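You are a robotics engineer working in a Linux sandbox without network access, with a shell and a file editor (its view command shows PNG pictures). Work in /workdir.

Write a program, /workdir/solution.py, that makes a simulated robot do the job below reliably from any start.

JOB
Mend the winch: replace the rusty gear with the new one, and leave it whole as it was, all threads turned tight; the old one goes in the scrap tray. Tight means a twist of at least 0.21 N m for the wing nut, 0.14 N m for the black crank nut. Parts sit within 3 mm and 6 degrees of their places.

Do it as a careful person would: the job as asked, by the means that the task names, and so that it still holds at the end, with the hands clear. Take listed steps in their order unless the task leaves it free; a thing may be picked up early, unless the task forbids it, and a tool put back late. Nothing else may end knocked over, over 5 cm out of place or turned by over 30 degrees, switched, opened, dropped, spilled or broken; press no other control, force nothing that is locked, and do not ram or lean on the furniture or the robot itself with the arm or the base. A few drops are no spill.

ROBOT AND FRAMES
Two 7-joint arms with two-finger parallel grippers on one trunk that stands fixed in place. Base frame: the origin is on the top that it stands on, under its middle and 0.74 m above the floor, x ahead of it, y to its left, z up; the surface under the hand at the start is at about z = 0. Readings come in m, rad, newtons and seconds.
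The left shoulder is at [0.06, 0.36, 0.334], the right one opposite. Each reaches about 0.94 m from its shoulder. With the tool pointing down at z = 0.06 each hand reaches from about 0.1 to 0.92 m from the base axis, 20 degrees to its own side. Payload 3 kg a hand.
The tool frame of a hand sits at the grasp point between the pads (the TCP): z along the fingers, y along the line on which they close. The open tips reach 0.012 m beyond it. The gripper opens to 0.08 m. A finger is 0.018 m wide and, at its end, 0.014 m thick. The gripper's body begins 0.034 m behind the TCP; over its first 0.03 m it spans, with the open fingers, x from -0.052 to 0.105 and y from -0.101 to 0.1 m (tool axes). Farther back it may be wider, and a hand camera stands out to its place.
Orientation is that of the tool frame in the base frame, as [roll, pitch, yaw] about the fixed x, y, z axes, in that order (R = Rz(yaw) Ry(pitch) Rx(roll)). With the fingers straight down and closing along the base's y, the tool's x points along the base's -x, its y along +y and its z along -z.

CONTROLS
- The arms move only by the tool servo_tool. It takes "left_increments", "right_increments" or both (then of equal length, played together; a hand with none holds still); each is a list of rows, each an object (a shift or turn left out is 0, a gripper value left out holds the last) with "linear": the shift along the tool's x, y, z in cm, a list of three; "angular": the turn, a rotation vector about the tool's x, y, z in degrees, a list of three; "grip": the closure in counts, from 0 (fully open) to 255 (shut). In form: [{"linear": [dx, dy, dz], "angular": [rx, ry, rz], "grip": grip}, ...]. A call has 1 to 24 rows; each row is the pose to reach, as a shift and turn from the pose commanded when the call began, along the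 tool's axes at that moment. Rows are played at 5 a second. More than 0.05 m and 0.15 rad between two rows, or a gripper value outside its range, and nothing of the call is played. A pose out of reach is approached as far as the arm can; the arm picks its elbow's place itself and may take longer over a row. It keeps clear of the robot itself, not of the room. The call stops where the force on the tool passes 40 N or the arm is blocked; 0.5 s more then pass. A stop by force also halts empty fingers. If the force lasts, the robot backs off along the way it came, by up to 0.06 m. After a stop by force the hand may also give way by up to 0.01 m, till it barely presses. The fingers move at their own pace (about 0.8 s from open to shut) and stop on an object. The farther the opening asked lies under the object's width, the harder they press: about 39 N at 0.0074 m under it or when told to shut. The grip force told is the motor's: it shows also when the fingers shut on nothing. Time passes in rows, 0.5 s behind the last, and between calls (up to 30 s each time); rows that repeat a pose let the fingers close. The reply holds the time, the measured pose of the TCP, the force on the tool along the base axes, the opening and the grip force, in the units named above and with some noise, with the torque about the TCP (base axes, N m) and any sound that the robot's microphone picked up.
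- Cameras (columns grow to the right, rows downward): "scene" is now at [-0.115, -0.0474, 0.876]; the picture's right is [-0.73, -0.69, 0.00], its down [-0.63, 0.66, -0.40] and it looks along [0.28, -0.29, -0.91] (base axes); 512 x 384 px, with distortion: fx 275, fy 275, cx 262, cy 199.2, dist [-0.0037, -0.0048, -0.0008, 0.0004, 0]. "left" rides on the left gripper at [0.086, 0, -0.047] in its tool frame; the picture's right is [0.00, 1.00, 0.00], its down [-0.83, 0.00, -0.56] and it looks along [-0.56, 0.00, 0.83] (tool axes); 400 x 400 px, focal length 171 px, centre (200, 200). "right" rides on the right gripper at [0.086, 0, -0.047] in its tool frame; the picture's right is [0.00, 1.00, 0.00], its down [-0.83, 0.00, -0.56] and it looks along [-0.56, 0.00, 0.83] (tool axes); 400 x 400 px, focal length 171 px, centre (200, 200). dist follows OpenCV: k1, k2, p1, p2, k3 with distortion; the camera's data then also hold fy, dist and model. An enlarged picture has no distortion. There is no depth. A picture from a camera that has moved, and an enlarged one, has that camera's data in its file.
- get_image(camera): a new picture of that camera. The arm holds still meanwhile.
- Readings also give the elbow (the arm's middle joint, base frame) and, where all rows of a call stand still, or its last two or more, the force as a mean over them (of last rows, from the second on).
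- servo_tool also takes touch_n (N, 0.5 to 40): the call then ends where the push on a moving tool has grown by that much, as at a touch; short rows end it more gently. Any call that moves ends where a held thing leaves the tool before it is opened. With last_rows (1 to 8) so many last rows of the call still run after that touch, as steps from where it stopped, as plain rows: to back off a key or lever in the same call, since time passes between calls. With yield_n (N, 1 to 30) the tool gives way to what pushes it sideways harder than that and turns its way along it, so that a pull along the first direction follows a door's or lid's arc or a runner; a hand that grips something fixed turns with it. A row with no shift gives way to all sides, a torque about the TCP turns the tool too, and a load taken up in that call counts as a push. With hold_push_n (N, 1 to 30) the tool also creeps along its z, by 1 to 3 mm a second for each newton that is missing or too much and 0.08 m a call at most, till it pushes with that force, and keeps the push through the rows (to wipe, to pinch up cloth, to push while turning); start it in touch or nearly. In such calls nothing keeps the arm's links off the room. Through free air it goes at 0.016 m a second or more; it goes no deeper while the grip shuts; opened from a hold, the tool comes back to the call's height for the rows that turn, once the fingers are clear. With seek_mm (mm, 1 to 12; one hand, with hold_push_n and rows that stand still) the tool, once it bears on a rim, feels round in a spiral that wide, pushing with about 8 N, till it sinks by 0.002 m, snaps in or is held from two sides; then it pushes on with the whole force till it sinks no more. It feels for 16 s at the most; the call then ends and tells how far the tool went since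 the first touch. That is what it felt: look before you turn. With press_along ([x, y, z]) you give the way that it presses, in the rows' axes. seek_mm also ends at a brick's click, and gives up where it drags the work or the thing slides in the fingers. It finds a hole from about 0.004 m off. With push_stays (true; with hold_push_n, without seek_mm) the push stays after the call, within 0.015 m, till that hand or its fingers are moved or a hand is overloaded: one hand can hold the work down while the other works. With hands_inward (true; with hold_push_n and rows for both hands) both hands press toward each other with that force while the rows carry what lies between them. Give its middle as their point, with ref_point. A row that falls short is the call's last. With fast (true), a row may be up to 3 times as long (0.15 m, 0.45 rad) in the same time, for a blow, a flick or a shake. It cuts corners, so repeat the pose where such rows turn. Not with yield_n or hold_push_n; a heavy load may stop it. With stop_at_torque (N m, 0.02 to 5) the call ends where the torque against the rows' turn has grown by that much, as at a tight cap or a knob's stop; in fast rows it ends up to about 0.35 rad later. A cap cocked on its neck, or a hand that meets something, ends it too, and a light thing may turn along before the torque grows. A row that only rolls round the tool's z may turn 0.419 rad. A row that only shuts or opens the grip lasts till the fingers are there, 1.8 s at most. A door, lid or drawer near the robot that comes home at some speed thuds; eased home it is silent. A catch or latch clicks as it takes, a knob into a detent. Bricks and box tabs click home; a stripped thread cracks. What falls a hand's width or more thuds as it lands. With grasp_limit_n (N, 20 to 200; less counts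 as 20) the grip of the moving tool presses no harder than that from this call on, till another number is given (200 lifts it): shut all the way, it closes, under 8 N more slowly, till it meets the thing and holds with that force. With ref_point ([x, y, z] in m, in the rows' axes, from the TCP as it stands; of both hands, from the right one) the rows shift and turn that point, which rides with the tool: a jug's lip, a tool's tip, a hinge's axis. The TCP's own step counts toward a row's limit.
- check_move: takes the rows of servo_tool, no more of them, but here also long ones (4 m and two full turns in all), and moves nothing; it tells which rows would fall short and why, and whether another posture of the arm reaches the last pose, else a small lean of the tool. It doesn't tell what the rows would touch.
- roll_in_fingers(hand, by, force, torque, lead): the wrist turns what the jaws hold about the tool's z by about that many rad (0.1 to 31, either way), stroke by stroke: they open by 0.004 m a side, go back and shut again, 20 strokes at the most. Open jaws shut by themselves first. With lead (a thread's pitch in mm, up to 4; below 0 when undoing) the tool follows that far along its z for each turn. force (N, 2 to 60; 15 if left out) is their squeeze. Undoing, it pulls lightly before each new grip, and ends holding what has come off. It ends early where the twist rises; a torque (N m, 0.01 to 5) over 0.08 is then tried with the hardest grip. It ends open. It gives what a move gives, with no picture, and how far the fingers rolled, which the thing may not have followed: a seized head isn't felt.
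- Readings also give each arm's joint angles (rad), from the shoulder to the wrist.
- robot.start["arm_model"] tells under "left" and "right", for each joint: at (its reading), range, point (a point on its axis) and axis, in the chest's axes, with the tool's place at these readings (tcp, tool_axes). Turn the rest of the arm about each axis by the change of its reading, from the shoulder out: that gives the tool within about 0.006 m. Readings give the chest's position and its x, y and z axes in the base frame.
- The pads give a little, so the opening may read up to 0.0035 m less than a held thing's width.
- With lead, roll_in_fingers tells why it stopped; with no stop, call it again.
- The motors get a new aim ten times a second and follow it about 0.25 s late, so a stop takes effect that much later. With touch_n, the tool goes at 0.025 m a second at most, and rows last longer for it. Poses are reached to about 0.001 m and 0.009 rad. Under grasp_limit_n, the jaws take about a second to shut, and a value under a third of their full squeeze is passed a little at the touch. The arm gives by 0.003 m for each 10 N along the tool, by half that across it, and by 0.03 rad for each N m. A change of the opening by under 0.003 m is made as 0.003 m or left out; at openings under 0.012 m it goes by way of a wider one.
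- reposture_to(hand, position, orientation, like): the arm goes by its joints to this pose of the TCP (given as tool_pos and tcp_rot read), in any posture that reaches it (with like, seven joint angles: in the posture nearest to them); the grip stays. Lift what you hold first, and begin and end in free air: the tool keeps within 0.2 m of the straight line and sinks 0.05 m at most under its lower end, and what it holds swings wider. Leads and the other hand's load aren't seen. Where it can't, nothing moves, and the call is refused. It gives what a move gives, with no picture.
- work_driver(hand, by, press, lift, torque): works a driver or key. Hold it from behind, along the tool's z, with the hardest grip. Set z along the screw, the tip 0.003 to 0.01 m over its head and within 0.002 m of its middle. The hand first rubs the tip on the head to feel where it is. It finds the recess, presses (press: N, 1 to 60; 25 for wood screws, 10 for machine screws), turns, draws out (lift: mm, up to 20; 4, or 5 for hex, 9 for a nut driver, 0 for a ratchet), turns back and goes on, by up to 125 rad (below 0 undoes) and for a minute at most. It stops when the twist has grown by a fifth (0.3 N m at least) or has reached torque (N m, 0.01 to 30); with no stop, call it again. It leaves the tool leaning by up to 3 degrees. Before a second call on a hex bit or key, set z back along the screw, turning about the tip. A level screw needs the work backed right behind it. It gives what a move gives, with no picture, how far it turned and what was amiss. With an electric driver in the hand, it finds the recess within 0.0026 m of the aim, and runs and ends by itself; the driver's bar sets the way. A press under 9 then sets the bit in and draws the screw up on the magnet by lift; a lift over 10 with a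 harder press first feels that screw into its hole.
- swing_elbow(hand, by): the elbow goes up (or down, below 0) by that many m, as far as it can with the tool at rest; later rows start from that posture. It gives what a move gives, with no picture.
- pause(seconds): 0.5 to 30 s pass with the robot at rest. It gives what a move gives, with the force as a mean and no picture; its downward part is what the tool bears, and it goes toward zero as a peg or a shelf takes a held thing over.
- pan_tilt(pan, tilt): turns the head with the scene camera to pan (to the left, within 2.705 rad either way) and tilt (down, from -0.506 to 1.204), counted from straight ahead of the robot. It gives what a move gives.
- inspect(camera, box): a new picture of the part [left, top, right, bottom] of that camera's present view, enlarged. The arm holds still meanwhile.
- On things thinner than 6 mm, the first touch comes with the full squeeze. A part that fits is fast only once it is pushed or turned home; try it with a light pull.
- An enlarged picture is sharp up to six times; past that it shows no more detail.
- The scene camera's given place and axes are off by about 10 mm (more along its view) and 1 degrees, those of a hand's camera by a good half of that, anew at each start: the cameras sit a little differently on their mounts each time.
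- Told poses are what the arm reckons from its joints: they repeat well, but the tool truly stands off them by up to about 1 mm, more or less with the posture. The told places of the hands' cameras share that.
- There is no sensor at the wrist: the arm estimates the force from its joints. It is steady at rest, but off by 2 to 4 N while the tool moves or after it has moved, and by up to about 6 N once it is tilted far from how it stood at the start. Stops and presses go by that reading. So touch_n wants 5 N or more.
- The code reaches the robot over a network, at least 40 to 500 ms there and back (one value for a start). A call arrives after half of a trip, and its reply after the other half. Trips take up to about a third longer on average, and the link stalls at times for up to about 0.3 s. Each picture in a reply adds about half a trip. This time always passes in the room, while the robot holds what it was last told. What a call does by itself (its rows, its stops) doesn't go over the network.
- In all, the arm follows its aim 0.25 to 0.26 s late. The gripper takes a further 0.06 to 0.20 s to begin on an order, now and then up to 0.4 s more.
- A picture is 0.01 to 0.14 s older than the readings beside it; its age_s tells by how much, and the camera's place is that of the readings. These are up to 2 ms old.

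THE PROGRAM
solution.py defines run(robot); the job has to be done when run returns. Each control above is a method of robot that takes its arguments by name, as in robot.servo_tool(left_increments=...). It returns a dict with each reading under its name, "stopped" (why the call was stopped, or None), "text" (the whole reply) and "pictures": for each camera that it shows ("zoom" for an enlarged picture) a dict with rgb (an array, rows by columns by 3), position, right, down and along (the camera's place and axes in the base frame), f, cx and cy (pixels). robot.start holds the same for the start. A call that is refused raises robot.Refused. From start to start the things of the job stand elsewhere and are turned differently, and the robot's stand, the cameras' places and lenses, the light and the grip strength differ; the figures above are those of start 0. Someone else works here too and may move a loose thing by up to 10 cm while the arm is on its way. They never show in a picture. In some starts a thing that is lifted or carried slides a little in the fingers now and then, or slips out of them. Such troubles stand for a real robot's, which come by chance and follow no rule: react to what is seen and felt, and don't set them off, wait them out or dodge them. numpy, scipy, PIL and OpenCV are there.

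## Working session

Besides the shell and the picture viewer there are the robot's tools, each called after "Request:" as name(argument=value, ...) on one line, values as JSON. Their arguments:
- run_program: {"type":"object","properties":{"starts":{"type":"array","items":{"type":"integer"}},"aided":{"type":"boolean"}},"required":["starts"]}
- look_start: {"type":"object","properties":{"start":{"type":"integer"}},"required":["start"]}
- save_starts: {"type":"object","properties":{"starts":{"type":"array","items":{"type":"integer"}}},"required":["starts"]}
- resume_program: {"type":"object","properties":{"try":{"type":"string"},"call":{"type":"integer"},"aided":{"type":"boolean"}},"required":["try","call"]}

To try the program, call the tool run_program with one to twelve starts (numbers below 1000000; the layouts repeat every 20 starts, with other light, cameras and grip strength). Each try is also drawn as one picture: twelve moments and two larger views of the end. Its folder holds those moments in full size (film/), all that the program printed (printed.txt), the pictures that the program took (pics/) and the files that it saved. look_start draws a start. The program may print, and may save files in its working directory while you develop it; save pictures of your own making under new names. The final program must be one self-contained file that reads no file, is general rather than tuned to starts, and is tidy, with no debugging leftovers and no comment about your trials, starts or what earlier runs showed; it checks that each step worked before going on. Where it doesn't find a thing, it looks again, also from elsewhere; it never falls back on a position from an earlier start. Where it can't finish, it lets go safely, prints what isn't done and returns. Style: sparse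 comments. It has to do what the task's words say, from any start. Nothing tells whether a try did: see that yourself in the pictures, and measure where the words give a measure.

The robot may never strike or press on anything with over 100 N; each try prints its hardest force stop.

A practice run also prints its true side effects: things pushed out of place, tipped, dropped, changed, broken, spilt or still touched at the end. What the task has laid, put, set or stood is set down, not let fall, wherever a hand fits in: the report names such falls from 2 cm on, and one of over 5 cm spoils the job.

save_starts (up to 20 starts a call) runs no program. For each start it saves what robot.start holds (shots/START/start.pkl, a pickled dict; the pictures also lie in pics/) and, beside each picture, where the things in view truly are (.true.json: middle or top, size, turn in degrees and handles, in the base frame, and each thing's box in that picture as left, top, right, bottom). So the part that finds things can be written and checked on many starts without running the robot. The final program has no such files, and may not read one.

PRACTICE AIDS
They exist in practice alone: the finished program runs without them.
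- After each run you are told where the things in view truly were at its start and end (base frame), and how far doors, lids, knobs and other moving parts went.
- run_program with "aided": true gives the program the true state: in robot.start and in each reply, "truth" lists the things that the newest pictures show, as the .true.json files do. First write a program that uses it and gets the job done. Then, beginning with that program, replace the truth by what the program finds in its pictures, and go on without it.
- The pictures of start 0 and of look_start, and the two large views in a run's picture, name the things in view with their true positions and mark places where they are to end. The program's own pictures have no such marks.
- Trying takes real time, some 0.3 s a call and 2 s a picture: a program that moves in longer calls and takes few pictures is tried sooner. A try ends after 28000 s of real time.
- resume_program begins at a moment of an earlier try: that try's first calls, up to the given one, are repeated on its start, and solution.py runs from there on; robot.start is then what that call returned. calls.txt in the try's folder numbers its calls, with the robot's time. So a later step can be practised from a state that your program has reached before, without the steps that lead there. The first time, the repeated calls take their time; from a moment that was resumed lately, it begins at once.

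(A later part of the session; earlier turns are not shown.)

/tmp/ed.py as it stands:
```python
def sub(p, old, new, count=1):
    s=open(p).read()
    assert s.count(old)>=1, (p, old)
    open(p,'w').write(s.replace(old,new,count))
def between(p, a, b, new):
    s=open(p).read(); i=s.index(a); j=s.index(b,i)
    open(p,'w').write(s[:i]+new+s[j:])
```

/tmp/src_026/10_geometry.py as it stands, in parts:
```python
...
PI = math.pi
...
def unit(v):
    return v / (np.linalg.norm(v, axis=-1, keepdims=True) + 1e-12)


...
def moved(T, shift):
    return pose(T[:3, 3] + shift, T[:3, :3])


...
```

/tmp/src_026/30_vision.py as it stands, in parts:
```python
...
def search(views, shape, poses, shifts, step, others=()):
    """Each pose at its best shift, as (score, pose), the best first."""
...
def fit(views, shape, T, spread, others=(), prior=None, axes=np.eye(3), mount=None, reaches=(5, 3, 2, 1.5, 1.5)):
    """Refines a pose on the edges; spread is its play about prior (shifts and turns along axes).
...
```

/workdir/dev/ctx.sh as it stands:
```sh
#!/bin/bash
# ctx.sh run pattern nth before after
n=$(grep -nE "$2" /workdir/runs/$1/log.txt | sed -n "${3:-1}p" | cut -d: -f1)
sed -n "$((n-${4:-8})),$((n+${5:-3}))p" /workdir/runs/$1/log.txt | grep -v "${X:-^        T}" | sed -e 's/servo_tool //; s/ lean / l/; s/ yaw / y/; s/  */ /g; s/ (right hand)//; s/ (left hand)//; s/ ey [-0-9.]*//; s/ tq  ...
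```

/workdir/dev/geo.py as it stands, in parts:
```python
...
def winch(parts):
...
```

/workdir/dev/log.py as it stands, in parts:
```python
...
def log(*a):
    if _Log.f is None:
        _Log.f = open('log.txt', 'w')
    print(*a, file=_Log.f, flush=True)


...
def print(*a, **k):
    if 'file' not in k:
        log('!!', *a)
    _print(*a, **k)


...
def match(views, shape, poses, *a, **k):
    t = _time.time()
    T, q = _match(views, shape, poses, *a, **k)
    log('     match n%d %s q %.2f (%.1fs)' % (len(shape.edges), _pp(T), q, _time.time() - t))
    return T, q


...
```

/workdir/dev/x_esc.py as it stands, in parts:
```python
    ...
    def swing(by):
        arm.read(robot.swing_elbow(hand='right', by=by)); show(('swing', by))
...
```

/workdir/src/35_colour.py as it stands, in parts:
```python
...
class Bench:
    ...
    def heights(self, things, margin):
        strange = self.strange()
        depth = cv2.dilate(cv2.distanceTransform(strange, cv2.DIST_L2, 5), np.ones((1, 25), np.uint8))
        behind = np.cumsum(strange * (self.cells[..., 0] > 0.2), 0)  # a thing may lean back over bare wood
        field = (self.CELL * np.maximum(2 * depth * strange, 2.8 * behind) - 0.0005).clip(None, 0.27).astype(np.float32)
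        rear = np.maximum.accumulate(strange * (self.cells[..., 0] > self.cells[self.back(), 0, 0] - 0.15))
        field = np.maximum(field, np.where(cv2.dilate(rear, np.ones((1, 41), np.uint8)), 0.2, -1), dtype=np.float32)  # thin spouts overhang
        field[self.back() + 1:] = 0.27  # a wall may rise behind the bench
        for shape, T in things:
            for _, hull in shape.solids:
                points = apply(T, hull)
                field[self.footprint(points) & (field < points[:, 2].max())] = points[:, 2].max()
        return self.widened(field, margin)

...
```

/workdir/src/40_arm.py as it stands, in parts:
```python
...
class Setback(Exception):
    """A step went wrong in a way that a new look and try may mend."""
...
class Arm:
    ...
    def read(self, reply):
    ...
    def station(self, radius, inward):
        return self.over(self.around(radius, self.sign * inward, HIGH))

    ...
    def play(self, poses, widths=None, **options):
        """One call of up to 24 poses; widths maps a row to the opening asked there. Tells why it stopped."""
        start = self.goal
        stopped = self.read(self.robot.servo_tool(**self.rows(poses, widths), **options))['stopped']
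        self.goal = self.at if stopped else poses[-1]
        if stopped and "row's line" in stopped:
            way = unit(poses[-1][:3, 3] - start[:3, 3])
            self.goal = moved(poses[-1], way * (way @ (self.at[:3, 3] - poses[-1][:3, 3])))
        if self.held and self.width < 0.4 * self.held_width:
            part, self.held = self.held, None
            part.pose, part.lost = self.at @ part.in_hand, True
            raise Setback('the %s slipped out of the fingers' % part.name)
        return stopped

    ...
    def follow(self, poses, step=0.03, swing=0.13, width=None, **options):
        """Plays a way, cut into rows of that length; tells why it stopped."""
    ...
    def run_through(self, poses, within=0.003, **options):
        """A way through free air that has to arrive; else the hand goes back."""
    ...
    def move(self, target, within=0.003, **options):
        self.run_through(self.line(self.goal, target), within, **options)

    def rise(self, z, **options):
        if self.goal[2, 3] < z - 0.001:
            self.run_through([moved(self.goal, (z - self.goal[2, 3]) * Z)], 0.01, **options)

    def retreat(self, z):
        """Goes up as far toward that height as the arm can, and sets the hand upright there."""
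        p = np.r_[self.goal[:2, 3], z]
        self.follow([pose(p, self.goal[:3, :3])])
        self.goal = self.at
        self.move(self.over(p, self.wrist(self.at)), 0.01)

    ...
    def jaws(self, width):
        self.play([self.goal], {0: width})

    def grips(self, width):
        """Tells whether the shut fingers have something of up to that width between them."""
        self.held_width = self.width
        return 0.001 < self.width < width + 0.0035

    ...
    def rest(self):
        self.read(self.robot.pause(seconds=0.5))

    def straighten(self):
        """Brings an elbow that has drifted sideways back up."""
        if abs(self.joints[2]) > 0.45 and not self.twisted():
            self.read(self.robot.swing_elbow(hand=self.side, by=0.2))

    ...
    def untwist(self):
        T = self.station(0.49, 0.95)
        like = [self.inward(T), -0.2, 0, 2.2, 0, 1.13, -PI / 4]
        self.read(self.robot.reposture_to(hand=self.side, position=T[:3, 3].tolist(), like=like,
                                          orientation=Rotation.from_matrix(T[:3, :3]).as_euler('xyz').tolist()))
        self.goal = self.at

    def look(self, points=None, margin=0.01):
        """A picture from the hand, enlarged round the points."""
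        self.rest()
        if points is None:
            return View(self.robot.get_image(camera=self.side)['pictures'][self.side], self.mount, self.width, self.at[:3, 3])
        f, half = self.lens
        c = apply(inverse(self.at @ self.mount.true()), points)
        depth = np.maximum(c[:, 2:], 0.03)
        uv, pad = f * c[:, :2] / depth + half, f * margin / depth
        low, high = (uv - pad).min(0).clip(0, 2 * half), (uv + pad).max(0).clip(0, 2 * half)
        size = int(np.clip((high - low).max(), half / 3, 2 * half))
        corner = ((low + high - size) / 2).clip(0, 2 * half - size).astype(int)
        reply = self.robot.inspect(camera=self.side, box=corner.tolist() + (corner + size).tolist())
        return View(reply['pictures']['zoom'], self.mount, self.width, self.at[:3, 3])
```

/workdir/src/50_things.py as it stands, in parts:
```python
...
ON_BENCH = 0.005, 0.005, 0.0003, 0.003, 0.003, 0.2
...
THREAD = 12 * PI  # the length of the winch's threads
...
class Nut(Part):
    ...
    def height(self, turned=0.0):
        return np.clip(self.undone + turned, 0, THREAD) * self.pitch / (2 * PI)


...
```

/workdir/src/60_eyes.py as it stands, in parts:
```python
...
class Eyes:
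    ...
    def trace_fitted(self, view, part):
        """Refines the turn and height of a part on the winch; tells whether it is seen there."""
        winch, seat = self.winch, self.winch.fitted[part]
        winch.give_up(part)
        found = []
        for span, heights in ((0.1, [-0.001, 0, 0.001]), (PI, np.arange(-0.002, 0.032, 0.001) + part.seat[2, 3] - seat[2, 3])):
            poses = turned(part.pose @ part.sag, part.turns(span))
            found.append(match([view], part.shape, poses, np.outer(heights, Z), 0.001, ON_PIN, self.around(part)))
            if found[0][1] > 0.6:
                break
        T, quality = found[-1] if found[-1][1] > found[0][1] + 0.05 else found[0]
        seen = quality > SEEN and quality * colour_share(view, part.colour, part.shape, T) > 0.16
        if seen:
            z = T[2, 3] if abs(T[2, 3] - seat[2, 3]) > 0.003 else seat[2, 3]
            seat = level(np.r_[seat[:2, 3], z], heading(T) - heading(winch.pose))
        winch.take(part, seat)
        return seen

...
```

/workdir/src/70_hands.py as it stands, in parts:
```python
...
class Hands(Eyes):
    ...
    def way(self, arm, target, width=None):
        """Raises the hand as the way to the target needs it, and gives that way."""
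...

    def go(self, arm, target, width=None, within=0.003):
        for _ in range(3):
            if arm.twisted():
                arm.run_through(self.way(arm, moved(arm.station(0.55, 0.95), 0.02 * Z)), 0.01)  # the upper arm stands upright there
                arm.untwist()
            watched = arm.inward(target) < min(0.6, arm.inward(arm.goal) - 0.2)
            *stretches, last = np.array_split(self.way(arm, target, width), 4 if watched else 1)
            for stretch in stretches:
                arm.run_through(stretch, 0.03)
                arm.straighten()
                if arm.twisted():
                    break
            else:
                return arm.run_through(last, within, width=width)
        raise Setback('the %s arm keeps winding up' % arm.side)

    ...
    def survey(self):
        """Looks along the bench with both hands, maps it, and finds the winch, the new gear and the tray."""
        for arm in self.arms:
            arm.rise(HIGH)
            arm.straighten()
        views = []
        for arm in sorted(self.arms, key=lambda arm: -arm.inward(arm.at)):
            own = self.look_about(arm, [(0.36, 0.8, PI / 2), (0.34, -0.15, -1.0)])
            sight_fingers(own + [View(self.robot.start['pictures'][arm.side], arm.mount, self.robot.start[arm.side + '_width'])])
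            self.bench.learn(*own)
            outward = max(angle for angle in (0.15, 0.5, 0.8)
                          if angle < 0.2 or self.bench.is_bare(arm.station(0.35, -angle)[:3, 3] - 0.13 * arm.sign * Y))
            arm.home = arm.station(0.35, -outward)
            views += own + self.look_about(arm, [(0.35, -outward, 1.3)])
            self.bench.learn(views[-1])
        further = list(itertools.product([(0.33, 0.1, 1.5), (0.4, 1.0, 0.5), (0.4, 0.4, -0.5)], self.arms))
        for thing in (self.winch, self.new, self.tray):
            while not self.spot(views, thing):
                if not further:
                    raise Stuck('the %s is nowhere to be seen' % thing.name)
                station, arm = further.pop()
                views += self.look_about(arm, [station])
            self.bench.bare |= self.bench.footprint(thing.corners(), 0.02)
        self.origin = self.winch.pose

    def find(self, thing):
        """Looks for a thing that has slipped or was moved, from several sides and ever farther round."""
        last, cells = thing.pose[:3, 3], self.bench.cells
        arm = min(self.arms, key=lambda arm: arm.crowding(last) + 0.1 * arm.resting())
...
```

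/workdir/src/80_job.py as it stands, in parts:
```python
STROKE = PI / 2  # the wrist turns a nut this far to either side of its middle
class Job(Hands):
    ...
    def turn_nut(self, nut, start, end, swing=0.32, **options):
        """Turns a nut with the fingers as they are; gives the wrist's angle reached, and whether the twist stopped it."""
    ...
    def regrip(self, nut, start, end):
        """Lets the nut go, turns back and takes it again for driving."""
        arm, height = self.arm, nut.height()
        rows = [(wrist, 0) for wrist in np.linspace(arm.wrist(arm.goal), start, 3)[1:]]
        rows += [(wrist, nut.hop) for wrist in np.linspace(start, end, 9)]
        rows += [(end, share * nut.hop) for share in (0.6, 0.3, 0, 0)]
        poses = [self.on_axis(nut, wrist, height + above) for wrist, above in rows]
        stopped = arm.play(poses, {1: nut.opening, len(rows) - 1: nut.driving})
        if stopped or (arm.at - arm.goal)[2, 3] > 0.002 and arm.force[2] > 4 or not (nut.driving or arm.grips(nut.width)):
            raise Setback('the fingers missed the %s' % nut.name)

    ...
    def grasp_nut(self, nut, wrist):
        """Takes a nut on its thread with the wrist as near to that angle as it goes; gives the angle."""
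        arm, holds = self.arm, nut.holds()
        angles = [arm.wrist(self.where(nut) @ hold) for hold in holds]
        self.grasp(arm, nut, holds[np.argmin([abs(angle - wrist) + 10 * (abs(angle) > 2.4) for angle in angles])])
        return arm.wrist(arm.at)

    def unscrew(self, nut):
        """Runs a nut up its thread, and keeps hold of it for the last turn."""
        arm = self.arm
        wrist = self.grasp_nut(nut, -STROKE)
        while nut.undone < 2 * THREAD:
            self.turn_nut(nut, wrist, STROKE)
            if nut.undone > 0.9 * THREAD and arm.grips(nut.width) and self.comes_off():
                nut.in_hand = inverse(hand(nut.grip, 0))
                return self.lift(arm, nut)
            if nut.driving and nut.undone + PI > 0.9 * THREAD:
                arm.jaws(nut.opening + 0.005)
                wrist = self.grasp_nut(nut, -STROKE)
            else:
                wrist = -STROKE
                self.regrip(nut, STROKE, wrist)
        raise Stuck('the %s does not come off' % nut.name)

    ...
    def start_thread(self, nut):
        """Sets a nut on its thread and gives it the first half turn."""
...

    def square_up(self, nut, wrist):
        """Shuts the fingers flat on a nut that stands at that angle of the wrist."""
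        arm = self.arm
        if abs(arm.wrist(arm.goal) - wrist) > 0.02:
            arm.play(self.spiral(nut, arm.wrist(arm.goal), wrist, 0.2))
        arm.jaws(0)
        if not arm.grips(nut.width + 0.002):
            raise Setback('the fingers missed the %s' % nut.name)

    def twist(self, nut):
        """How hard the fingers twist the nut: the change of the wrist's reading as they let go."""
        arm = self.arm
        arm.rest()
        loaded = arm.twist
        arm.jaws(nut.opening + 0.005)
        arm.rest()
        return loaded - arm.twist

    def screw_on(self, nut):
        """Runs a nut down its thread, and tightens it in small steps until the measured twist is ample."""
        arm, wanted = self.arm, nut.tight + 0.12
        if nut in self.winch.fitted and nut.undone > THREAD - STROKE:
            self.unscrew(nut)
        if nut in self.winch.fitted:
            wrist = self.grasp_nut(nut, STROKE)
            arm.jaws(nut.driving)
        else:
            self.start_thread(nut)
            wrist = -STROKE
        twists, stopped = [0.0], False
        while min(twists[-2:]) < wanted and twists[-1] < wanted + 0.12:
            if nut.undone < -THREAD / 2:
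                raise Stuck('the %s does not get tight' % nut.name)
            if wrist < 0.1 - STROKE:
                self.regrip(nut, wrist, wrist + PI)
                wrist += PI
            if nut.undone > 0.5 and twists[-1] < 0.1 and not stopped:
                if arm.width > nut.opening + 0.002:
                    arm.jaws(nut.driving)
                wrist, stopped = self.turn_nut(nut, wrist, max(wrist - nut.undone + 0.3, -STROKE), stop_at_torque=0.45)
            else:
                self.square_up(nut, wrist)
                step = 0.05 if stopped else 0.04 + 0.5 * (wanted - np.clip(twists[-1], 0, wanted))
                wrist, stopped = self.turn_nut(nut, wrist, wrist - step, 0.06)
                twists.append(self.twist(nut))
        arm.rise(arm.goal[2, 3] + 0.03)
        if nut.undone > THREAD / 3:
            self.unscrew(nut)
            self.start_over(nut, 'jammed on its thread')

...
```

```bash
cd /workdir && awk '/== step 12/,/== step 13/' runs/040_start216/log.txt | grep -E "^  #(4[3-7][0-9]|5[2-9][0-9]) |twist [-0-9]|T wing|T winch frame" | sed -E 's/servo_tool //; s/ yaw / y/; s/lean /l/; s/ ey .[0-9.]*//' | awk 'NR<=75' | cut -c1-135 | sed -n '1,8p;22,75p'
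```

```text
        T wing nut [0.342, 0.142, 0.1] y7.0 t0 z0.09 & [0.39, -0.22, 0.01] y-120.0 t0 z0.0
        T wing nut [0.341, 0.142, 0.1] y7.0 t0 z0.09 & [0.39, -0.22, 0.01] y-120.0 t0 z0.0
        T wing nut [0.341, 0.142, 0.073] y7.0 t0 z0.064 & [0.39, -0.22, 0.01] y-120.0 t0 z0.0
     twist 0.01 at 5
     twist 0.11 at -6
     twist 0.26 at -15
  #430 left_=1 t823 [341.8 141.6 82.0] y-7.3 l0.1 f[-2.  0.  8.] tq 0.08 w 2.5 q3 1.07 q7 0.91 q2 0.16
  #431 left_=2 t824 [341.8 141.6 82.0] y-11.1 l0.1 f[ 0. -0.  4.] tq 0.29 w 2.8 q3 1.08 q7 0.86 q2 0.17
     twist 0.03 at -28
  #450 left_=1 t846 [342.0 142.1 83.1] y-21.0 l0.2 f[2. 0. 2.] tq 0.05 w 2.2 q3 1.12 q7 0.70 q2 0.17
  #451 left_=4 t847 [342.5 143.4 82.9] y-31.4 l0.1 f[ 4.  4. 12.] tq 0.33 w 2.5 q3 1.15 q7 0.55 q2 0.19
  #453 left_=1 t850 [342.4 143.3 82.8] y-31.0 l0.4 f[ 2. -2.  3.] tq 0.03 w 18.3 q3 1.15 q7 0.54 q2 0.19
     twist 0.29 at -39
  #455 left_=1 t853 [342.6 142.5 83.2] y-30.8 l0.6 f[ 0. -4.  5.] tq 0.11 w 2.5 q3 1.15 q7 0.55 q2 0.20
  #456 left_=1 t854 [342.7 143.0 83.2] y-34.6 l0.1 f[ 2.  5. 11.] tq 0.30 w 2.5 q3 1.15 q7 0.50 q2 0.19
  #458 left_=1 t856 [342.7 143.0 83.1] y-34.4 l0.3 f[ 0. -0.  3.] tq 0.09 w 18.3 q3 1.15 q7 0.50 q2 0.20
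     twist 0.21 at -42
  #460 left_=1 t858 [342.7 142.3 83.4] y-34.3 l0.5 f[-1. -4.  7.] tq 0.16 w 2.2 q3 1.16 q7 0.50 q2 0.20
  #461 left_=2 t860 [343.1 142.9 83.5] y-40.6 l0.2 f[ 0.  1. 11.] tq 0.16 w 2.8 q3 1.17 q7 0.41 q2 0.21
  #463 left_=1 t863 [343.0 143.0 83.4] y-40.2 l0.6 f[ 1. -2.  3.] tq -0.03 w 18.6 q3 1.18 q7 0.41 q2 0.21
     twist 0.21 at -48
  #465 left_=1 t865 [342.8 142.1 83.6] y-40.0 l0.8 f[-0. -3.  4.] tq 0.14 w 2.5 q3 1.18 q7 0.41 q2 0.21
  #466 left_=2 t866 [343.0 142.7 83.5] y-46.1 l0.2 f[ 3.  2. 10.] tq 0.17 w 3.1 q3 1.18 q7 0.33 q2 0.21
  #468 left_=1 t869 [342.9 142.8 83.5] y-46.4 l0.4 f[ 2. -1.  4.] tq -0.06 w 18.9 q3 1.18 q7 0.33 q2 0.22
     twist 0.24 at -54
  #470 left_=1 t871 [342.3 141.8 83.7] y-46.2 l0.6 f[-1. -4.  5.] tq 0.15 w 2.8 q3 1.18 q7 0.33 q2 0.22
  #471 left_=2 t872 [342.6 142.1 83.7] y-51.0 l0.3 f[2. 2. 9.] tq 0.24 w 3.1 q3 1.19 q7 0.26 q2 0.23
  #473 left_=1 t874 [342.5 142.1 83.7] y-51.2 l0.4 f[ 1. -0.  2.] tq 0.01 w 19.2 q3 1.19 q7 0.26 q2 0.23
     twist 0.18 at -59
  #475 left_=1 t877 [343.0 141.4 84.0] y-51.0 l0.5 f[ 3. -2.  3.] tq 0.09 w 3.4 q3 1.20 q7 0.26 q2 0.23
  #476 left_=2 t878 [343.4 142.0 83.9] y-57.6 l0.1 f[ 4. -0. 14.] tq 0.19 w 3.7 q3 1.20 q7 0.17 q2 0.24
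  #478 left_=1 t881 [343.8 141.2 84.4] y-57.5 l0.7 f[ 3. -4.  4.] tq -0.08 w 18.6 q3 1.21 q7 0.16 q2 0.24
     twist 0.28 at -65
     twist 0.17 at -69
     twist 0.34 at -76
        T winch frame [0.302, 0.073, 0.055] y-118.0 t0 z0.0
        T wing nut [0.337, 0.141, 0.067] y-29.0 t0 z0.058 & [0.39, -0.22, 0.01] y-120.0 t0 z0.0
  #520 left_=1 t942 [337.9 140.0 135.3] y-76.5 l0.2 f[ 4. -1.  3.] tq 0.06 w 17.0 q3 -0.05 q7 -0.65 q2 -0.15
  #522 inspect camer=left box=[44, 106, 289, 351]
  #523 left_=1 t945 [338.0 140.0 135.3] y-76.0 l0.2 f[ 3. -2.  3.] tq 0.04 w 17.0 q3 -0.05 q7 -0.65 q2 -0.15
  #524 left_=16 touch=8 t949 [338.1 140.0 89.1] y-76.0 l0.2 f[ 0. -1.  3.] tq 0.14 w 17.0 q3 -0.04 q7 -0.67 q2 0.03 STOP row 16 (left h
  #525 left_=1 t950 [338.1 140.0 89.0] y-76.0 l0.2 f[ 0. -1.  3.] tq 0.13 w 22.9 q3 -0.05 q7 -0.67 q2 0.03
  #526 left_=3 t951 [337.3 140.5 155.4] y-76.0 l0.0 f[ 2. -3.  4.] tq 0.01 w 22.9 q3 -0.04 q7 -0.65 q2 -0.23
  #527 left_=1 t952 [338.5 139.3 154.9] y-76.0 l0.1 f[ 2. -3.  4.] tq -0.02 w 22.9 q3 -0.04 q7 -0.65 q2 -0.22
  #528 left_=1 t953 [337.6 140.2 134.8] y-75.5 l0.1 f[ 1. -3.  4.] tq -0.09 w 17.0 q3 -0.04 q7 -0.64 q2 -0.15
  #530 inspect camer=left box=[43, 106, 288, 351]
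  #531 left_=7 t957 [338.2 140.2 134.6] y-28.6 l0.0 f[-1.  0.  3.] tq -0.01 w 17.0 q3 0.07 q7 0.15 q2 -0.15
  #532 left_=16 touch=8 t961 [338.2 140.0 82.2] y-28.8 l0.0 f[ 2. -1.  2.] tq 0.06 w 17.0 q3 0.07 q7 0.18 q2 0.06
  #533 left_=1 t962 [338.2 140.0 82.3] y-28.8 l0.0 f[ 2. -2.  2.] tq 0.09 w 2.5 q3 0.07 q7 0.18 q2 0.06
  #534 left_=1 t963 [338.2 140.0 82.3] y-28.8 l0.0 f[ 2. -1.  2.] tq 0.06 w 13.6 q3 0.07 q7 0.18 q2 0.06
  #535 left_=1 t964 [338.2 140.0 82.2] y-28.7 l0.0 f[ 2. -2.  2.] tq 0.06 w 2.5 q3 0.07 q7 0.18 q2 0.06
  #536 left_=4 t966 [339.3 140.8 82.0] y-39.5 l0.2 f[7. 1. 2.] tq 0.35 w 2.5 q3 0.09 q7 -0.02 q2 0.06
  #538 left_=1 t968 [339.3 140.8 81.9] y-39.4 l0.4 f[ 1. -2.  2.] tq 0.07 w 18.6 q3 0.10 q7 -0.03 q2 0.06
     twist 0.23 at -88
  #540 left_=1 t970 [339.1 140.3 82.2] y-39.3 l0.6 f[ 1. -5.  4.] tq 0.14 w 2.5 q3 0.10 q7 -0.04 q2 0.06
  #541 left_=2 t972 [339.5 140.7 82.2] y-44.5 l0.3 f[ 4. -2.  3.] tq 0.34 w 2.8 q3 0.10 q7 -0.12 q2 0.06
  #543 left_=1 t974 [337.5 140.8 82.4] y-45.6 l0.2 f[1. 0. 3.] tq 0.01 w 18.9 q3 0.10 q7 -0.11 q2 0.05
     twist 0.28 at -93
  #545 left_=1 t976 [336.6 140.1 82.3] y-44.4 l0.3 f[-3. -3.  4.] tq 0.70 w 6.5 q3 0.10 q7 -0.09 q2 0.05
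  #546 left_=2 t977 [336.6 140.1 82.3] y-47.7 l0.3 f[-4. -2.  6.] tq 0.72 w 6.5 q3 0.11 q7 -0.15 q2 0.05
  #548 left_=1 t979 [336.7 140.2 82.3] y-47.8 l0.5 f[ 1. -1.  4.] tq 0.01 w 18.9 q3 0.11 q7 -0.16 q2 0.05
     twist 0.66 at -97
```

```bash
cd /workdir && awk '/== step 12/,/== step 13/' runs/040_start216/log.txt | grep -E "^  #(41[0-9]|42[0-9]|43[0-9]|44[0-9]) |twist [-0-9]" | sed -E 's/servo_tool //; s/ yaw / y/; s/lean /l/; s/ q3 .*ey .[0-9.]*//' | cut -c1-150; cat > /tmp/tw.py <<'E'
import re,sys,glob
for f in sorted(sum((glob.glob('/workdir/runs/%s*/log.txt'%p) for p in sys.argv[1:]),[])):
    out=[];cur=None
    for l in open(f):
        if l.startswith('== step'):
            cur=[] ; 
            if 'screw_on' in l: out.append(cur)
        m=re.search(r' t\d+ \[(\S+) (\S+) (\S+)\]',l)
        if m: z=float(m[3])
        m=re.match(r'\s+twist (\S+) at (\S+)',l)
        if m: cur.append((float(m[1]),z))
    print(f.split('/')[3][-3:],' | '.join('%.1f>%.1f '%(c[0][1],c[-1][1])+' '.join('%d'%(100*t) for t,_ in c) for c in out if c))
E
python3 /tmp/tw.py 035 040
```

```text
  #410 left_=12 stop_=0.45 t793 [342.1 141.8 83.0] y158.3 l0.1 f[ 0. -4.  3.] tq 0.01 w 13.9
  #411 left_=15 t797 [341.8 142.3 82.8] y7.1 l0.2 f[ 1. -1.  2.] tq -0.04 w 13.3
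  #412 left_=11 stop_=0.45 t800 [342.0 142.3 82.2] y175.5 l0.2 f[3. 1. 4.] tq 0.02 w 13.6
  #413 left_=3 t801 [341.0 141.8 82.4] y-155.6 l0.2 f[-0. -2.  4.] tq -0.03 w 13.3
  #414 left_=1 t802 [342.2 142.2 82.1] y-155.6 l0.2 f[1. 0. 5.] tq 0.02 w 2.5
  #415 left_=4 t803 [342.3 141.9 82.1] y-167.4 l0.2 f[ 2. -2.  5.] tq 0.09 w 2.5
  #417 left_=1 t806 [342.2 141.9 82.0] y-167.4 l0.2 f[ 2. -2.  5.] tq 0.10 w 18.6
     twist 0.01 at 5
  #419 left_=15 t810 [341.6 141.8 82.1] y12.3 l0.3 f[ 1. -0.  1.] tq -0.10 w 13.6
  #420 left_=1 t812 [341.8 141.9 82.1] y12.3 l0.3 f[ 1. -0.  1.] tq -0.08 w 2.5
  #421 left_=4 t813 [341.8 141.8 82.1] y1.3 l0.2 f[-2. -0.  9.] tq 0.17 w 2.8
  #423 left_=1 t815 [341.8 141.8 82.1] y1.3 l0.2 f[ 0. -2.  3.] tq -0.03 w 18.6
     twist 0.11 at -6
  #425 left_=1 t817 [341.8 141.8 82.0] y1.4 l0.2 f[ 1. -2.  3.] tq 0.02 w 2.5
  #426 left_=3 t818 [341.8 141.6 82.0] y-7.0 l0.2 f[-2.  0.  9.] tq 0.21 w 2.8
  #428 left_=1 t821 [341.8 141.6 82.0] y-7.6 l0.1 f[ 1. -1.  2.] tq -0.09 w 18.6
     twist 0.26 at -15
  #430 left_=1 t823 [341.8 141.6 82.0] y-7.3 l0.1 f[-2.  0.  8.] tq 0.08 w 2.5
  #431 left_=2 t824 [341.8 141.6 82.0] y-11.1 l0.1 f[ 0. -0.  4.] tq 0.29 w 2.8
  #433 left_=1 t826 [341.8 141.5 81.9] y-11.8 l0.2 f[ 2. -1.  2.] tq -0.09 w 18.6
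     twist 0.29 at -19
  #435 left_=1 t828 [341.8 141.5 81.9] y-11.4 l0.1 f[ 4. -2.  1.] tq 0.03 w 2.8
  #436 left_=1 t829 [341.7 141.6 81.9] y-14.5 l0.3 f[ 3. -4. -0.] tq 0.31 w 2.8
  #438 left_=1 t832 [341.7 141.6 81.9] y-14.7 l0.3 f[ 1. -1.  1.] tq -0.06 w 18.6
     twist 0.29 at -22
  #440 left_=1 t834 [341.7 141.7 81.9] y-14.3 l0.4 f[ 2. -1.  1.] tq 0.09 w 2.8
  #441 left_=2 t835 [341.7 141.7 81.9] y-17.6 l0.4 f[ 5. -4. -0.] tq 0.42 w 2.8
  #443 left_=1 t837 [341.6 141.6 81.9] y-18.5 l0.1 f[ 2. -1.  4.] tq 0.04 w 18.6
     twist 0.33 at -26
  #445 left_=1 t840 [341.7 141.8 83.0] y-18.6 l0.1 f[ 2. -2.  5.] tq 0.01 w 2.2
  #446 left_=1 t841 [341.9 142.1 83.0] y-20.9 l0.1 f[-1.  1. 10.] tq 0.07 w 2.2
  #448 left_=1 t844 [341.9 142.1 82.9] y-21.0 l0.1 f[1. 0. 1.] tq 0.00 w 19.2
     twist 0.03 at -28
     twist 0.29 at -39
     twist 0.21 at -42
     twist 0.21 at -48
     twist 0.24 at -54
     twist 0.18 at -59
     twist 0.28 at -65
     twist 0.17 at -69
     twist 0.34 at -76
     twist 0.23 at -88
     twist 0.28 at -93
     twist 0.66 at -97
161 82.5>82.7 1 7 11 5 18 24 32 32 45 | 81.7>81.8 7 9 26 31 25 3 44 54 | 115.9>115.7 15 20 33 33
163 81.9>82.0 21 11 15 28 24 41 34 | 82.2>82.1 3 18 27 20 35 27 30 47 | 115.7>116.2 20 28 49
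164 
171 81.4>82.0 2 0 8 12 22 28 27 42 43 | 82.7>82.2 3 12 23 27 33 30 36 45 | 115.9>116.4 8 34 30
173 82.6>82.4 4 16 16 23 28 34 49 | 82.1>81.7 5 11 27 26 32 35 28 41 37 | 115.7>115.6 5 47
174 81.6>81.8 -1 8 24 25 35 28 45 | 82.4>81.9 2 21 21 22 30 25 39 43 | 115.9>115.9 22 32 31
177 82.6>81.9 4 19 3 19 24 35 46 | 82.0>81.6 9 11 19 30 37 33 | 115.9>115.5 34 10 41
178 81.6>81.8 8 11 24 34 15 32 43 44 | 81.6>81.8 -2 3 6 23 31 31 28 30 45 | 116.2>115.7 11 19 35 28
200 82.4>82.4 0 17 20 38 31 31 34 40 | 82.2>82.2 -5 18 20 30 19 43 46 | 115.6>116.0 22 23 22 20 26 41
202 82.3>81.9 6 14 13 26 33 1 10 14 33 30 -4 40 26 20 64 | 82.8>83.1 3 2 2 19 23 37 46 | 115.8>115.6 18 21 18 41
203 81.9>82.3 -2 1 0 0 2 8 12 21 25 35 51 | 82.2>81.9 6 10 21 31 27 34 40 | 115.6>115.8 12 20 23 40
204 83.8>84.7 7 2 7 14 53 | 83.9>83.8 0 0 1 1 1 6 11 23 22 35 35
205 81.9>81.6 11 11 18 21 42 31 40 50 | 81.8>82.0 14 11 16 23 31 38 45 | 115.8>116.0 21 37 17 47
206 82.3>82.4 20 17 20 18 19 47 | 81.8>81.7 1 7 21 32 52 | 116.1>115.8 17 24 12 13 48
207 81.4>81.9 -1 12 23 23 34 35 | 81.5>81.8 3 10 10 11 17 22 34 32 27 64 | 116.0>115.7 1 11 15 37 36
214 82.2>82.4 6 15 17 34 28 34 32 36 37 | 82.2>82.0 6 20 18 25 31 42 34 | 115.6>115.8 21 21 24 28 30
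216 82.0>82.3 1 11 26 28 28 33 3 28 21 21 24 18 28 17 34 23 28 66 | 82.4>82.3 7 15 19 22 30 38 36 | 116.0>115.9 7 13 16 59
218 
```

```bash
cd /workdir && grep -E "^==|^!!" runs/040_start202/log.txt | grep -B1 '!!' | cut -c1-70; W=190 dev/ctx.sh 040_start202 "missed the wing" 1 12 14 | cut -c1-150; W=190 dev/ctx.sh 040_start202 "winch is not where" 1 12 3 | cut -c1-150;  W=190 dev/ctx.sh 040_start202 "wing nut is not where" 1 14 2 | cut -c1-150
```

```text
== step 6 take_off wing nut after call 132
!! Trying again: the wing nut slipped out of the fingers
--
== step 12 screw_on wing nut after call 386
!! Trying again: the fingers missed the wing nut
!! Trying again: the winch is not where it was
== step 13 screw_on wing nut after call 552
!! Trying again: the wing nut is not where it was
--
== step 17 make_way after call 837
!! The winch is mended.
!! steps 17
 twist 0.40 at -72
 #498 right=1 t1018 [339.6 -219.8 84.0] y90.4 l0.9 f[-2. 1. 4.] w 4.1 q3 -1.03 q2 -0.06
 #499 right=1 t1019 [339.7 -219.5 84.0] y87.6 l0.2 f[-4. 4. 12.] w 4.1 q3 -1.02 q2 -0.06
 > twist wing nut
 #501 right=1 t1022 [340.6 -219.7 84.9] y87.9 l0.5 f[ 3. -2. 3.] w 18.2 q3 -1.02 q2 -0.06
 twist 0.26 at -74
 #503 right=1 t1025 [338.8 -218.4 85.4] y88.3 l0.8 f[-2. 2. 4.] w 3.6 q3 -1.02 q2 -0.07
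 #504 right=2 t1026 [339.3 -218.3 85.4] y83.1 l0.2 f[-5. 7. 16.] w 3.6 q3 -1.00 q2 -0.07
 > twist wing nut
 #506 right=1 t1030 [341.9 -216.1 87.6] y83.2 l0.6 f[ 3. -1. 2.] w 18.5 q3 -1.00 q2 -0.07
 twist 0.20 at -79
 #508 right=1 t1033 [340.4 -216.1 86.7] y83.1 l0.6 f[-1. 2. -0.] w 0.0 q3 -1.00 q2 -0.07
!! Trying again: the fingers missed the wing nut
 > recover
 #509 right=1 t1034 [340.7 -215.9 86.8] y83.1 l0.6 f[-1. 1. -0.] w 5.9 q3 -1.00 q2 -0.07
 #510 right=3 t1036 [339.0 -221.1 150.4] y82.3 l0.0 f[-0. -0. -2.] w 5.9 q3 -0.79 q2 -0.43
 #511 right=1 t1037 [341.0 -215.6 155.6] y83.2 l0.0 f[ 1. -0. -1.] w 5.9 q3 -0.78 q2 -0.44
 > grasp right wing nut 
 #512 right=1 t1038 [339.6 -220.3 134.7] y82.8 l0.1 f[0. 0. 0.] w 16.9 q3 -0.85 q2 -0.36
 #513 swing_elbow hand=right by=0.2 t1040 [339.7 -220.4 134.7] y82.8 l0.1 f[ 0. 0. -0.] w 16.9 q3 -0.70 q2 -0.32
 #515 inspect camer=right box=[0, 0, 269, 269]
 match n2164 [344.3 -290.6 -0.0] y-78.0 l0.0 q 0.36 (0.5s)
 match n2164 [342.4 -290.6 0.0] y-75.4 l0.0 q 0.53 (0.8s)
 #510 right=3 t1036 [339.0 -221.1 150.4] y82.3 l0.0 f[-0. -0. -2.] w 5.9 q3 -0.79 q2 -0.43
 #511 right=1 t1037 [341.0 -215.6 155.6] y83.2 l0.0 f[ 1. -0. -1.] w 5.9 q3 -0.78 q2 -0.44
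 > grasp right wing nut 
 #512 right=1 t1038 [339.6 -220.3 134.7] y82.8 l0.1 f[0. 0. 0.] w 16.9 q3 -0.85 q2 -0.36
 #513 swing_elbow hand=right by=0.2 t1040 [339.7 -220.4 134.7] y82.8 l0.1 f[ 0. 0. -0.] w 16.9 q3 -0.70 q2 -0.32
 #515 inspect camer=right box=[0, 0, 269, 269]
 match n2164 [344.3 -290.6 -0.0] y-78.0 l0.0 q 0.36 (0.5s)
 match n2164 [342.4 -290.6 0.0] y-75.4 l0.0 q 0.53 (0.8s)
!! Trying again: the winch is not where it was
 > recover
 #516 right=1 t1044 [339.7 -220.4 134.7] y82.8 l0.1 f[ 0. 0. -0.] w 23.0 q3 -0.70 q2 -0.32
 #517 right=1 t1045 [339.3 -220.5 155.2] y82.8 l0.0 f[ 0. 1. -1.] w 23.0 q3 -0.66 q2 -0.42
 nominal q 0.21 [213.2 19.8 29.6] y-67.7 l14.7
 match n298 [219.4 20.0 27.7] y-67.7 l13.5 q 0.57 (0.1s)
 hold [1.5 3.1 14.7] y-109.6 l44.5 slid True change [ 6.46 -0.02 -1.69] [ 0.01 -1.13 0.01] world [219.4 20.0 27.7] yaw -67.7 lean 13.4
 #595 right=1 t1180 [213.4 20.3 42.9] y-176.8 l30.4 f[-1. -1. -0.] w 15.8 q3 0.41 q2 0.40
 SLID? wing nut [-6.5 -2.5 -6.7] tilt 29 vs 14.1
 #596 right=10 touch=6 t1183 [212.6 19.7 14.4] y-176.8 l30.4 f[-1. -1. -0.] w 15.8 q3 0.41 q2 0.49 STOP row 10: touch; line
 SLID? wing nut [-6. -3.1 -7.5] tilt 29 vs 14.1
 #597 right=1 t1184 [212.6 19.7 14.5] y-176.8 l30.4 f[-2. -0. -1.] w 29.9 q3 0.41 q2 0.49
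 #598 right=1 t1185 [212.3 19.3 44.8] y-176.8 l30.3 f[-1. 0. -3.] w 29.9 q3 0.43 q2 0.40
 #600 inspect camer=right box=[146, 151, 272, 277]
 match n298 [211.6 16.8 -0.0] y-44.9 l0.0 q 0.42 (0.2s)
 match n298 [212.8 18.5 -0.0] y-42.5 l0.0 q 0.26 (0.1s)
!! Trying again: the wing nut is not where it was
 > recover
 #601 right=1 t1189 [212.5 19.3 44.5] y-177.3 l30.4 f[-1. 0. -3.] w 35.8 q3 0.43 q2 0.40
```

```bash
cd /workdir && python3 - <<'E'
import sys; sys.path.insert(0,'/tmp')
from ed import *
A,H,J,C,EY='src/40_arm.py','src/70_hands.py','src/80_job.py','src/35_colour.py','src/60_eyes.py'
sub(C,"depth = cv2.dilate(cv2.distanceTransform(strange, cv2.DIST_L2, 5), np.ones((1, 25), np.uint8))",
      "depth = cv2.dilate(cv2.distanceTransform(strange, cv2.DIST_L2, 5).clip(0, 100), np.ones((1, 25), np.uint8))")
between(A,"    def straighten(self):","    def look(self",'''    def swing(self, by):
        self.read(self.robot.swing_elbow(hand=self.side, by=by))

    def straighten(self):
        """Brings an elbow that has drifted sideways back up; a shoulder at its stop is eased off it first."""
        if abs(math.sin(self.joints[1]) * math.sin(self.joints[2])) > 0.18 and not self.twisted():
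            if abs(self.joints[0]) > 2.8:
                self.follow([moved(self.goal, 0.004 * unit((self.goal[:3, 3] - self.shoulder) * [1, 1, 0]))])
            self.swing(0.2)

    def twisted(self):
        """Tells whether the shoulder has wound half round, which swings the elbow wide on the way outward."""
        return abs(self.joints[2]) > 1.7

''')
sub(A,'''    def rise(self, z, **options):
        if self.goal[2, 3] < z - 0.001:
            self.run_through([moved(self.goal, (z - self.goal[2, 3]) * Z)], 0.01, **options)
''','''    def rise(self, z):
        if self.goal[2, 3] < z - 0.01:
            self.straighten()
        if self.goal[2, 3] < z - 0.001:
            self.run_through([moved(self.goal, (z - self.goal[2, 3]) * Z)], 0.01)
''')
sub(A,'''        p = np.r_[self.goal[:2, 3], z]
''','''        self.straighten()
        p = np.r_[self.goal[:2, 3], z]
''')
sub(H,'''    def go(self, arm, target, width=None, within=0.003):
        for _ in range(3):
            if arm.twisted():
                arm.run_through(self.way(arm, moved(arm.station(0.55, 0.95), 0.02 * Z)), 0.01)  # the upper arm stands upright there
                arm.untwist()
''','''    def untwist(self, arm):
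        """Unwinds the shoulder: with the elbow swung out, the hand passes the place where the upper arm stands upright."""
        arm.run_through(self.way(arm, arm.station(0.47, 0.95)), 0.01)
        if arm.twisted():
            arm.swing(-0.03)
            arm.move(arm.station(0.63, 0.95), 0.01)

    def go(self, arm, target, width=None, within=0.003):
        for _ in range(3):
            if arm.twisted():
                self.untwist(arm)
            arm.straighten()
''')
sub(H,'''        self.origin = self.winch.pose

    def find''','''        self.origin = self.winch.pose
        for arm in self.arms:
            fit([view for view in views if view.mount is arm.mount], self.winch.shape, self.origin, ON_BENCH, mount=arm.mount)

    def find''')
sub(EY,'''            if found[0][1] > 0.6:
                break
        T, quality = found[-1] if found[-1][1] > found[0][1] + 0.05 else found[0]
''','''        T, quality = found[int(found[1][1] > found[0][1] + 0.05)]
''')
sub(J,'''        arm, height = self.arm, nut.height()
        rows =''','''        arm, height = self.arm, nut.height()
        if abs(arm.joints[2]) > 1:
            arm.jaws(nut.opening)
            arm.straighten()
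        rows =''')
between(J,"    def square_up(self","    def twist(self",'''    def engage(self, nut):
        """Closes the fingers for driving."""
        arm = self.arm
        if abs(arm.width - max(nut.driving, nut.width)) > 0.004:
            arm.jaws(nut.driving)
        if not (nut.driving or arm.grips(nut.width)):
            raise Setback('the fingers missed the %s' % nut.name)

''')
sub(J,'''        arm.jaws(nut.opening + 0.005)
        arm.rest()
        return loaded - arm.twist
''','''        arm.jaws(nut.opening + 0.007)
        arm.rest()
        arm.goal = arm.at  # a load shifts the arm's aim
        return loaded - arm.twist
''')
between(J,"            wrist = self.grasp_nut(nut, STROKE)\n","        arm.rise(arm.goal[2, 3] + 0.03)\n        if nut.undone > THREAD / 3",'''            wrist = self.grasp_nut(nut, STROKE)
        else:
            self.start_thread(nut)
            wrist = -STROKE
        twists, stopped, limit = [0.0], False, min(nut.undone, 0) - PI
        while min(twists[-2:]) < wanted and twists[-1] < wanted + 0.12:
            if nut.undone < limit:
                raise Setback('the %s does not get tight' % nut.name)
            if wrist < 0.1 - STROKE:
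                self.regrip(nut, wrist, wrist + PI)
                wrist += PI
            self.engage(nut)
            if nut.undone > 0.5 and twists[-1] < 0.1 and not stopped:
                wrist, stopped = self.turn_nut(nut, wrist, max(wrist - nut.undone + 0.3, -STROKE), stop_at_torque=0.45)
            else:
                step = 0.05 if stopped else 0.04 + 0.5 * (wanted - np.clip(twists[-1], 0, wanted))
                wrist, stopped = self.turn_nut(nut, wrist, wrist - step, 0.06)
                twists.append(self.twist(nut))
''')
E
sed -n '/def turn_nut/,/def comes_off/p' src/80_job.py; python3 dev/resume.py 040_start216 12
```

```text
    def turn_nut(self, nut, start, end, swing=0.32, **options):
        """Turns a nut with the fingers as they are; gives the wrist's angle reached, and whether the twist stopped it."""
        arm = self.arm
        lead = math.copysign(nut.play * (arm.width > nut.width + 0.005), end - start)
        stopped = arm.play(self.spiral(nut, arm.wrist(arm.goal), end + lead, swing), **options)
        reached = np.clip(arm.wrist(arm.goal) - lead, min(start, end), max(start, end))
        self.note(nut, reached - start, reached)
        if stopped and 'torque' not in stopped:
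            raise Setback('the hand was stopped on the %s' % nut.name)
        return reached, bool(stopped)

    def regrip(self, nut, start, end):
        """Lets the nut go, turns back and takes it again for driving."""
        arm, height = self.arm, nut.height()
        if abs(arm.joints[2]) > 1:
            arm.jaws(nut.opening)
            arm.straighten()
        rows = [(wrist, 0) for wrist in np.linspace(arm.wrist(arm.goal), start, 3)[1:]]
        rows += [(wrist, nut.hop) for wrist in np.linspace(start, end, 9)]
        rows += [(end, share * nut.hop) for share in (0.6, 0.3, 0, 0)]
        poses = [self.on_axis(nut, wrist, height + above) for wrist, above in rows]
        stopped = arm.play(poses, {1: nut.opening, len(rows) - 1: nut.driving})
        if stopped or (arm.at - arm.goal)[2, 3] > 0.002 and arm.force[2] > 4 or not (nut.driving or arm.grips(nut.width)):
            raise Setback('the fingers missed the %s' % nut.name)

    def comes_off(self):
2025 solution.py
resume 040_start216 call 362
```

Request:
resume_program(try="040_start216", call=362, aided=true)

```text
start 216: the program ran to its end; ended at 1218 s after 285 calls; force stops 0; side effects: none; picture: runs/045_start216/film.png
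truly, at the start (base frame, m): winch frame middle [0.305, 0.074, 0.055], turned -118.0 degrees; new gear middle [0.255, -0.175, 0.044], turned -40.0 degrees; winch cover plate middle [0.305, 0.074, 0.06], turned -118.0 degrees; winch crank middle [0.323, 0.032, 0.106], turned -118.0 degrees; wing nut middle [0.34, 0.141, 0.067], turned -118.0 degrees; wing nut middle [0.27, 0.007, 0.067], turned -118.0 degrees; black crank nut middle [0.292, 0.048, 0.108], turned -118.0 degrees; winch scrap top [0.112, -0.153, 0.004], turned -169.0 degrees; leaflet middle [0.589, -0.09, 0.133], turned -81.0 degrees; oil can middle [0.63, 0.38, 0.093], turned -75.0 degrees
truly, at the end (base frame, m): winch frame middle [0.305, 0.075, 0.055], turned -118.0 degrees; new gear middle [0.291, 0.049, 0.056], turned -60.0 degrees; winch cover plate middle [0.306, 0.075, 0.06], turned -118.0 degrees; winch crank middle [0.322, 0.031, 0.106], turned -121.0 degrees; wing nut middle [0.341, 0.142, 0.067], turned -31.0 degrees; wing nut middle [0.269, 0.008, 0.067], turned -57.0 degrees; black crank nut middle [0.291, 0.049, 0.108], turned 56.0 degrees; rusty gear middle [0.13, -0.134, 0.048], turned -169.0 degrees; winch scrap top [0.112, -0.153, 0.004], turned -169.0 degrees; oil can middle [0.63, 0.38, 0.093], turned -75.0 degrees; wire brush middle [0.62, -0.52, 0.02], turned -98.0 degrees
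The winch is mended.
steps 17
```

```bash
cd /workdir && python3 /tmp/tw.py 045; awk '/== step 12/,/== step 13/' runs/045_start216/log.txt | grep -E "^  #|twist [-0-9]|T wing|T winch frame" | sed -E 's/servo_tool //; s/ yaw / y/; s/lean /l/; s/ q7 .*ey .[0-9.]*//' | tail -32 | cut -c1-135
```

```text
216 82.7>82.5 7 1 -1 1 36 41 | 82.7>82.1 4 16 0 32 30 -1 77 | 116.3>115.9 16 0 10 51
  #421 swing_elbow hand=left by=0.2 t806 [341.9 141.9 83.0] y158.6 l0.3 f[-1. -3.  3.] tq -0.19 w 13.3 q3 1.09
        T wing nut [0.341, 0.142, 0.068] y-174.0 t0 z0.058 & [0.39, -0.22, 0.01] y-120.0 t0 z0.0
  #422 left_=15 t810 [341.2 141.7 82.7] y7.2 l0.2 f[2. 1. 1.] tq 0.02 w 13.3 q3 0.79
  #423 left_=11 stop_=0.45 t812 [341.7 141.9 82.7] y175.4 l0.2 f[-0.  0.  2.] tq -0.04 w 13.6 q3 1.29
  #424 left_=4 t814 [341.7 141.9 82.7] y163.8 l0.2 f[ 0. -0.  3.] tq 0.15 w 13.9 q3 1.30
  #426 left_=1 t816 [341.7 141.9 82.7] y163.8 l0.2 f[1. 0. 3.] tq 0.08 w 21.1 q3 1.30
     twist 0.07 at 5
  #428 left_=1 t823 [341.7 141.8 82.7] y163.9 l0.2 f[ 0. -0.  4.] tq 0.10 w 14.3 q3 1.30
  #429 swing_elbow hand=left by=0.2 t825 [341.7 141.9 82.0] y164.0 l0.0 f[ 0. -1.  0.] tq 0.11 w 12.1 q3 0.87
        T wing nut [0.341, 0.142, 0.068] y10.0 t0 z0.058 & [0.39, -0.22, 0.01] y-120.0 t0 z0.0
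  #430 left_=15 t828 [340.9 142.2 82.0] y12.4 l0.0 f[-0. -1.  3.] tq -0.01 w 14.3 q3 0.62
  #431 left_=12 t832 [341.2 141.5 81.4] y-25.7 l0.1 f[ 1. -1.  2.] tq -0.10 w 13.6 q3 0.69
  #433 left_=1 t834 [341.2 141.5 81.4] y-25.7 l0.1 f[ 1. -1.  2.] tq -0.13 w 20.8 q3 0.69
     twist 0.01 at -4
  #435 left_=1 t836 [341.2 141.5 81.3] y-25.7 l0.1 f[ 1. -1.  2.] tq -0.10 w 13.6 q3 0.69
  #436 left_=4 t838 [341.2 141.7 81.8] y-37.1 l0.2 f[ 0. -2.  1.] tq -0.07 w 13.6 q3 0.72
  #438 left_=1 t840 [341.3 141.7 81.8] y-37.0 l0.1 f[ 0. -2.  2.] tq -0.08 w 20.8 q3 0.72
     twist -0.01 at -16
  #440 left_=1 t842 [341.2 141.7 81.8] y-37.0 l0.2 f[-0. -2.  2.] tq -0.08 w 13.6 q3 0.72
  #441 left_=4 t844 [340.6 142.9 82.3] y-48.5 l0.3 f[-0.  1.  2.] tq 0.07 w 13.6 q3 0.73
  #443 left_=1 t846 [340.6 142.6 82.1] y-49.0 l0.3 f[-1.  1.  2.] tq 0.07 w 20.5 q3 0.73
     twist 0.01 at -28
  #445 left_=1 t848 [340.6 142.6 82.1] y-49.0 l0.3 f[-1.  0.  2.] tq 0.07 w 13.6 q3 0.73
  #446 left_=4 t850 [340.9 141.6 82.6] y-60.1 l0.1 f[ 0. -0.  3.] tq 0.50 w 13.6 q3 0.77
  #448 left_=1 t853 [340.9 141.6 82.5] y-60.6 l0.1 f[1. 1. 3.] tq 0.13 w 20.5 q3 0.77
     twist 0.36 at -39
  #450 left_=1 t855 [340.9 141.6 82.6] y-59.9 l0.1 f[0. 0. 3.] tq 0.46 w 13.3 q3 0.77 STOP row 1 (left hand): the held thing left the t
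        T wing nut [0.341, 0.142, 0.067] y-30.0 t0 z0.058 & [0.39, -0.22, 0.01] y-120.0 t0 z0.0
  #451 left_=1 t856 [340.9 141.6 82.5] y-61.8 l0.2 f[-2.  2.  8.] tq 0.65 w 13.9 q3 0.77
  #453 left_=1 t858 [340.9 141.6 82.5] y-61.9 l0.1 f[ 1. -0.  3.] tq 0.13 w 20.5 q3 0.77
     twist 0.41 at -41
  #455 left_=1 t860 [340.9 141.9 112.1] y-62.4 l0.2 f[ 2. -0.  4.] tq -0.01 w 20.5 q3 0.89
```

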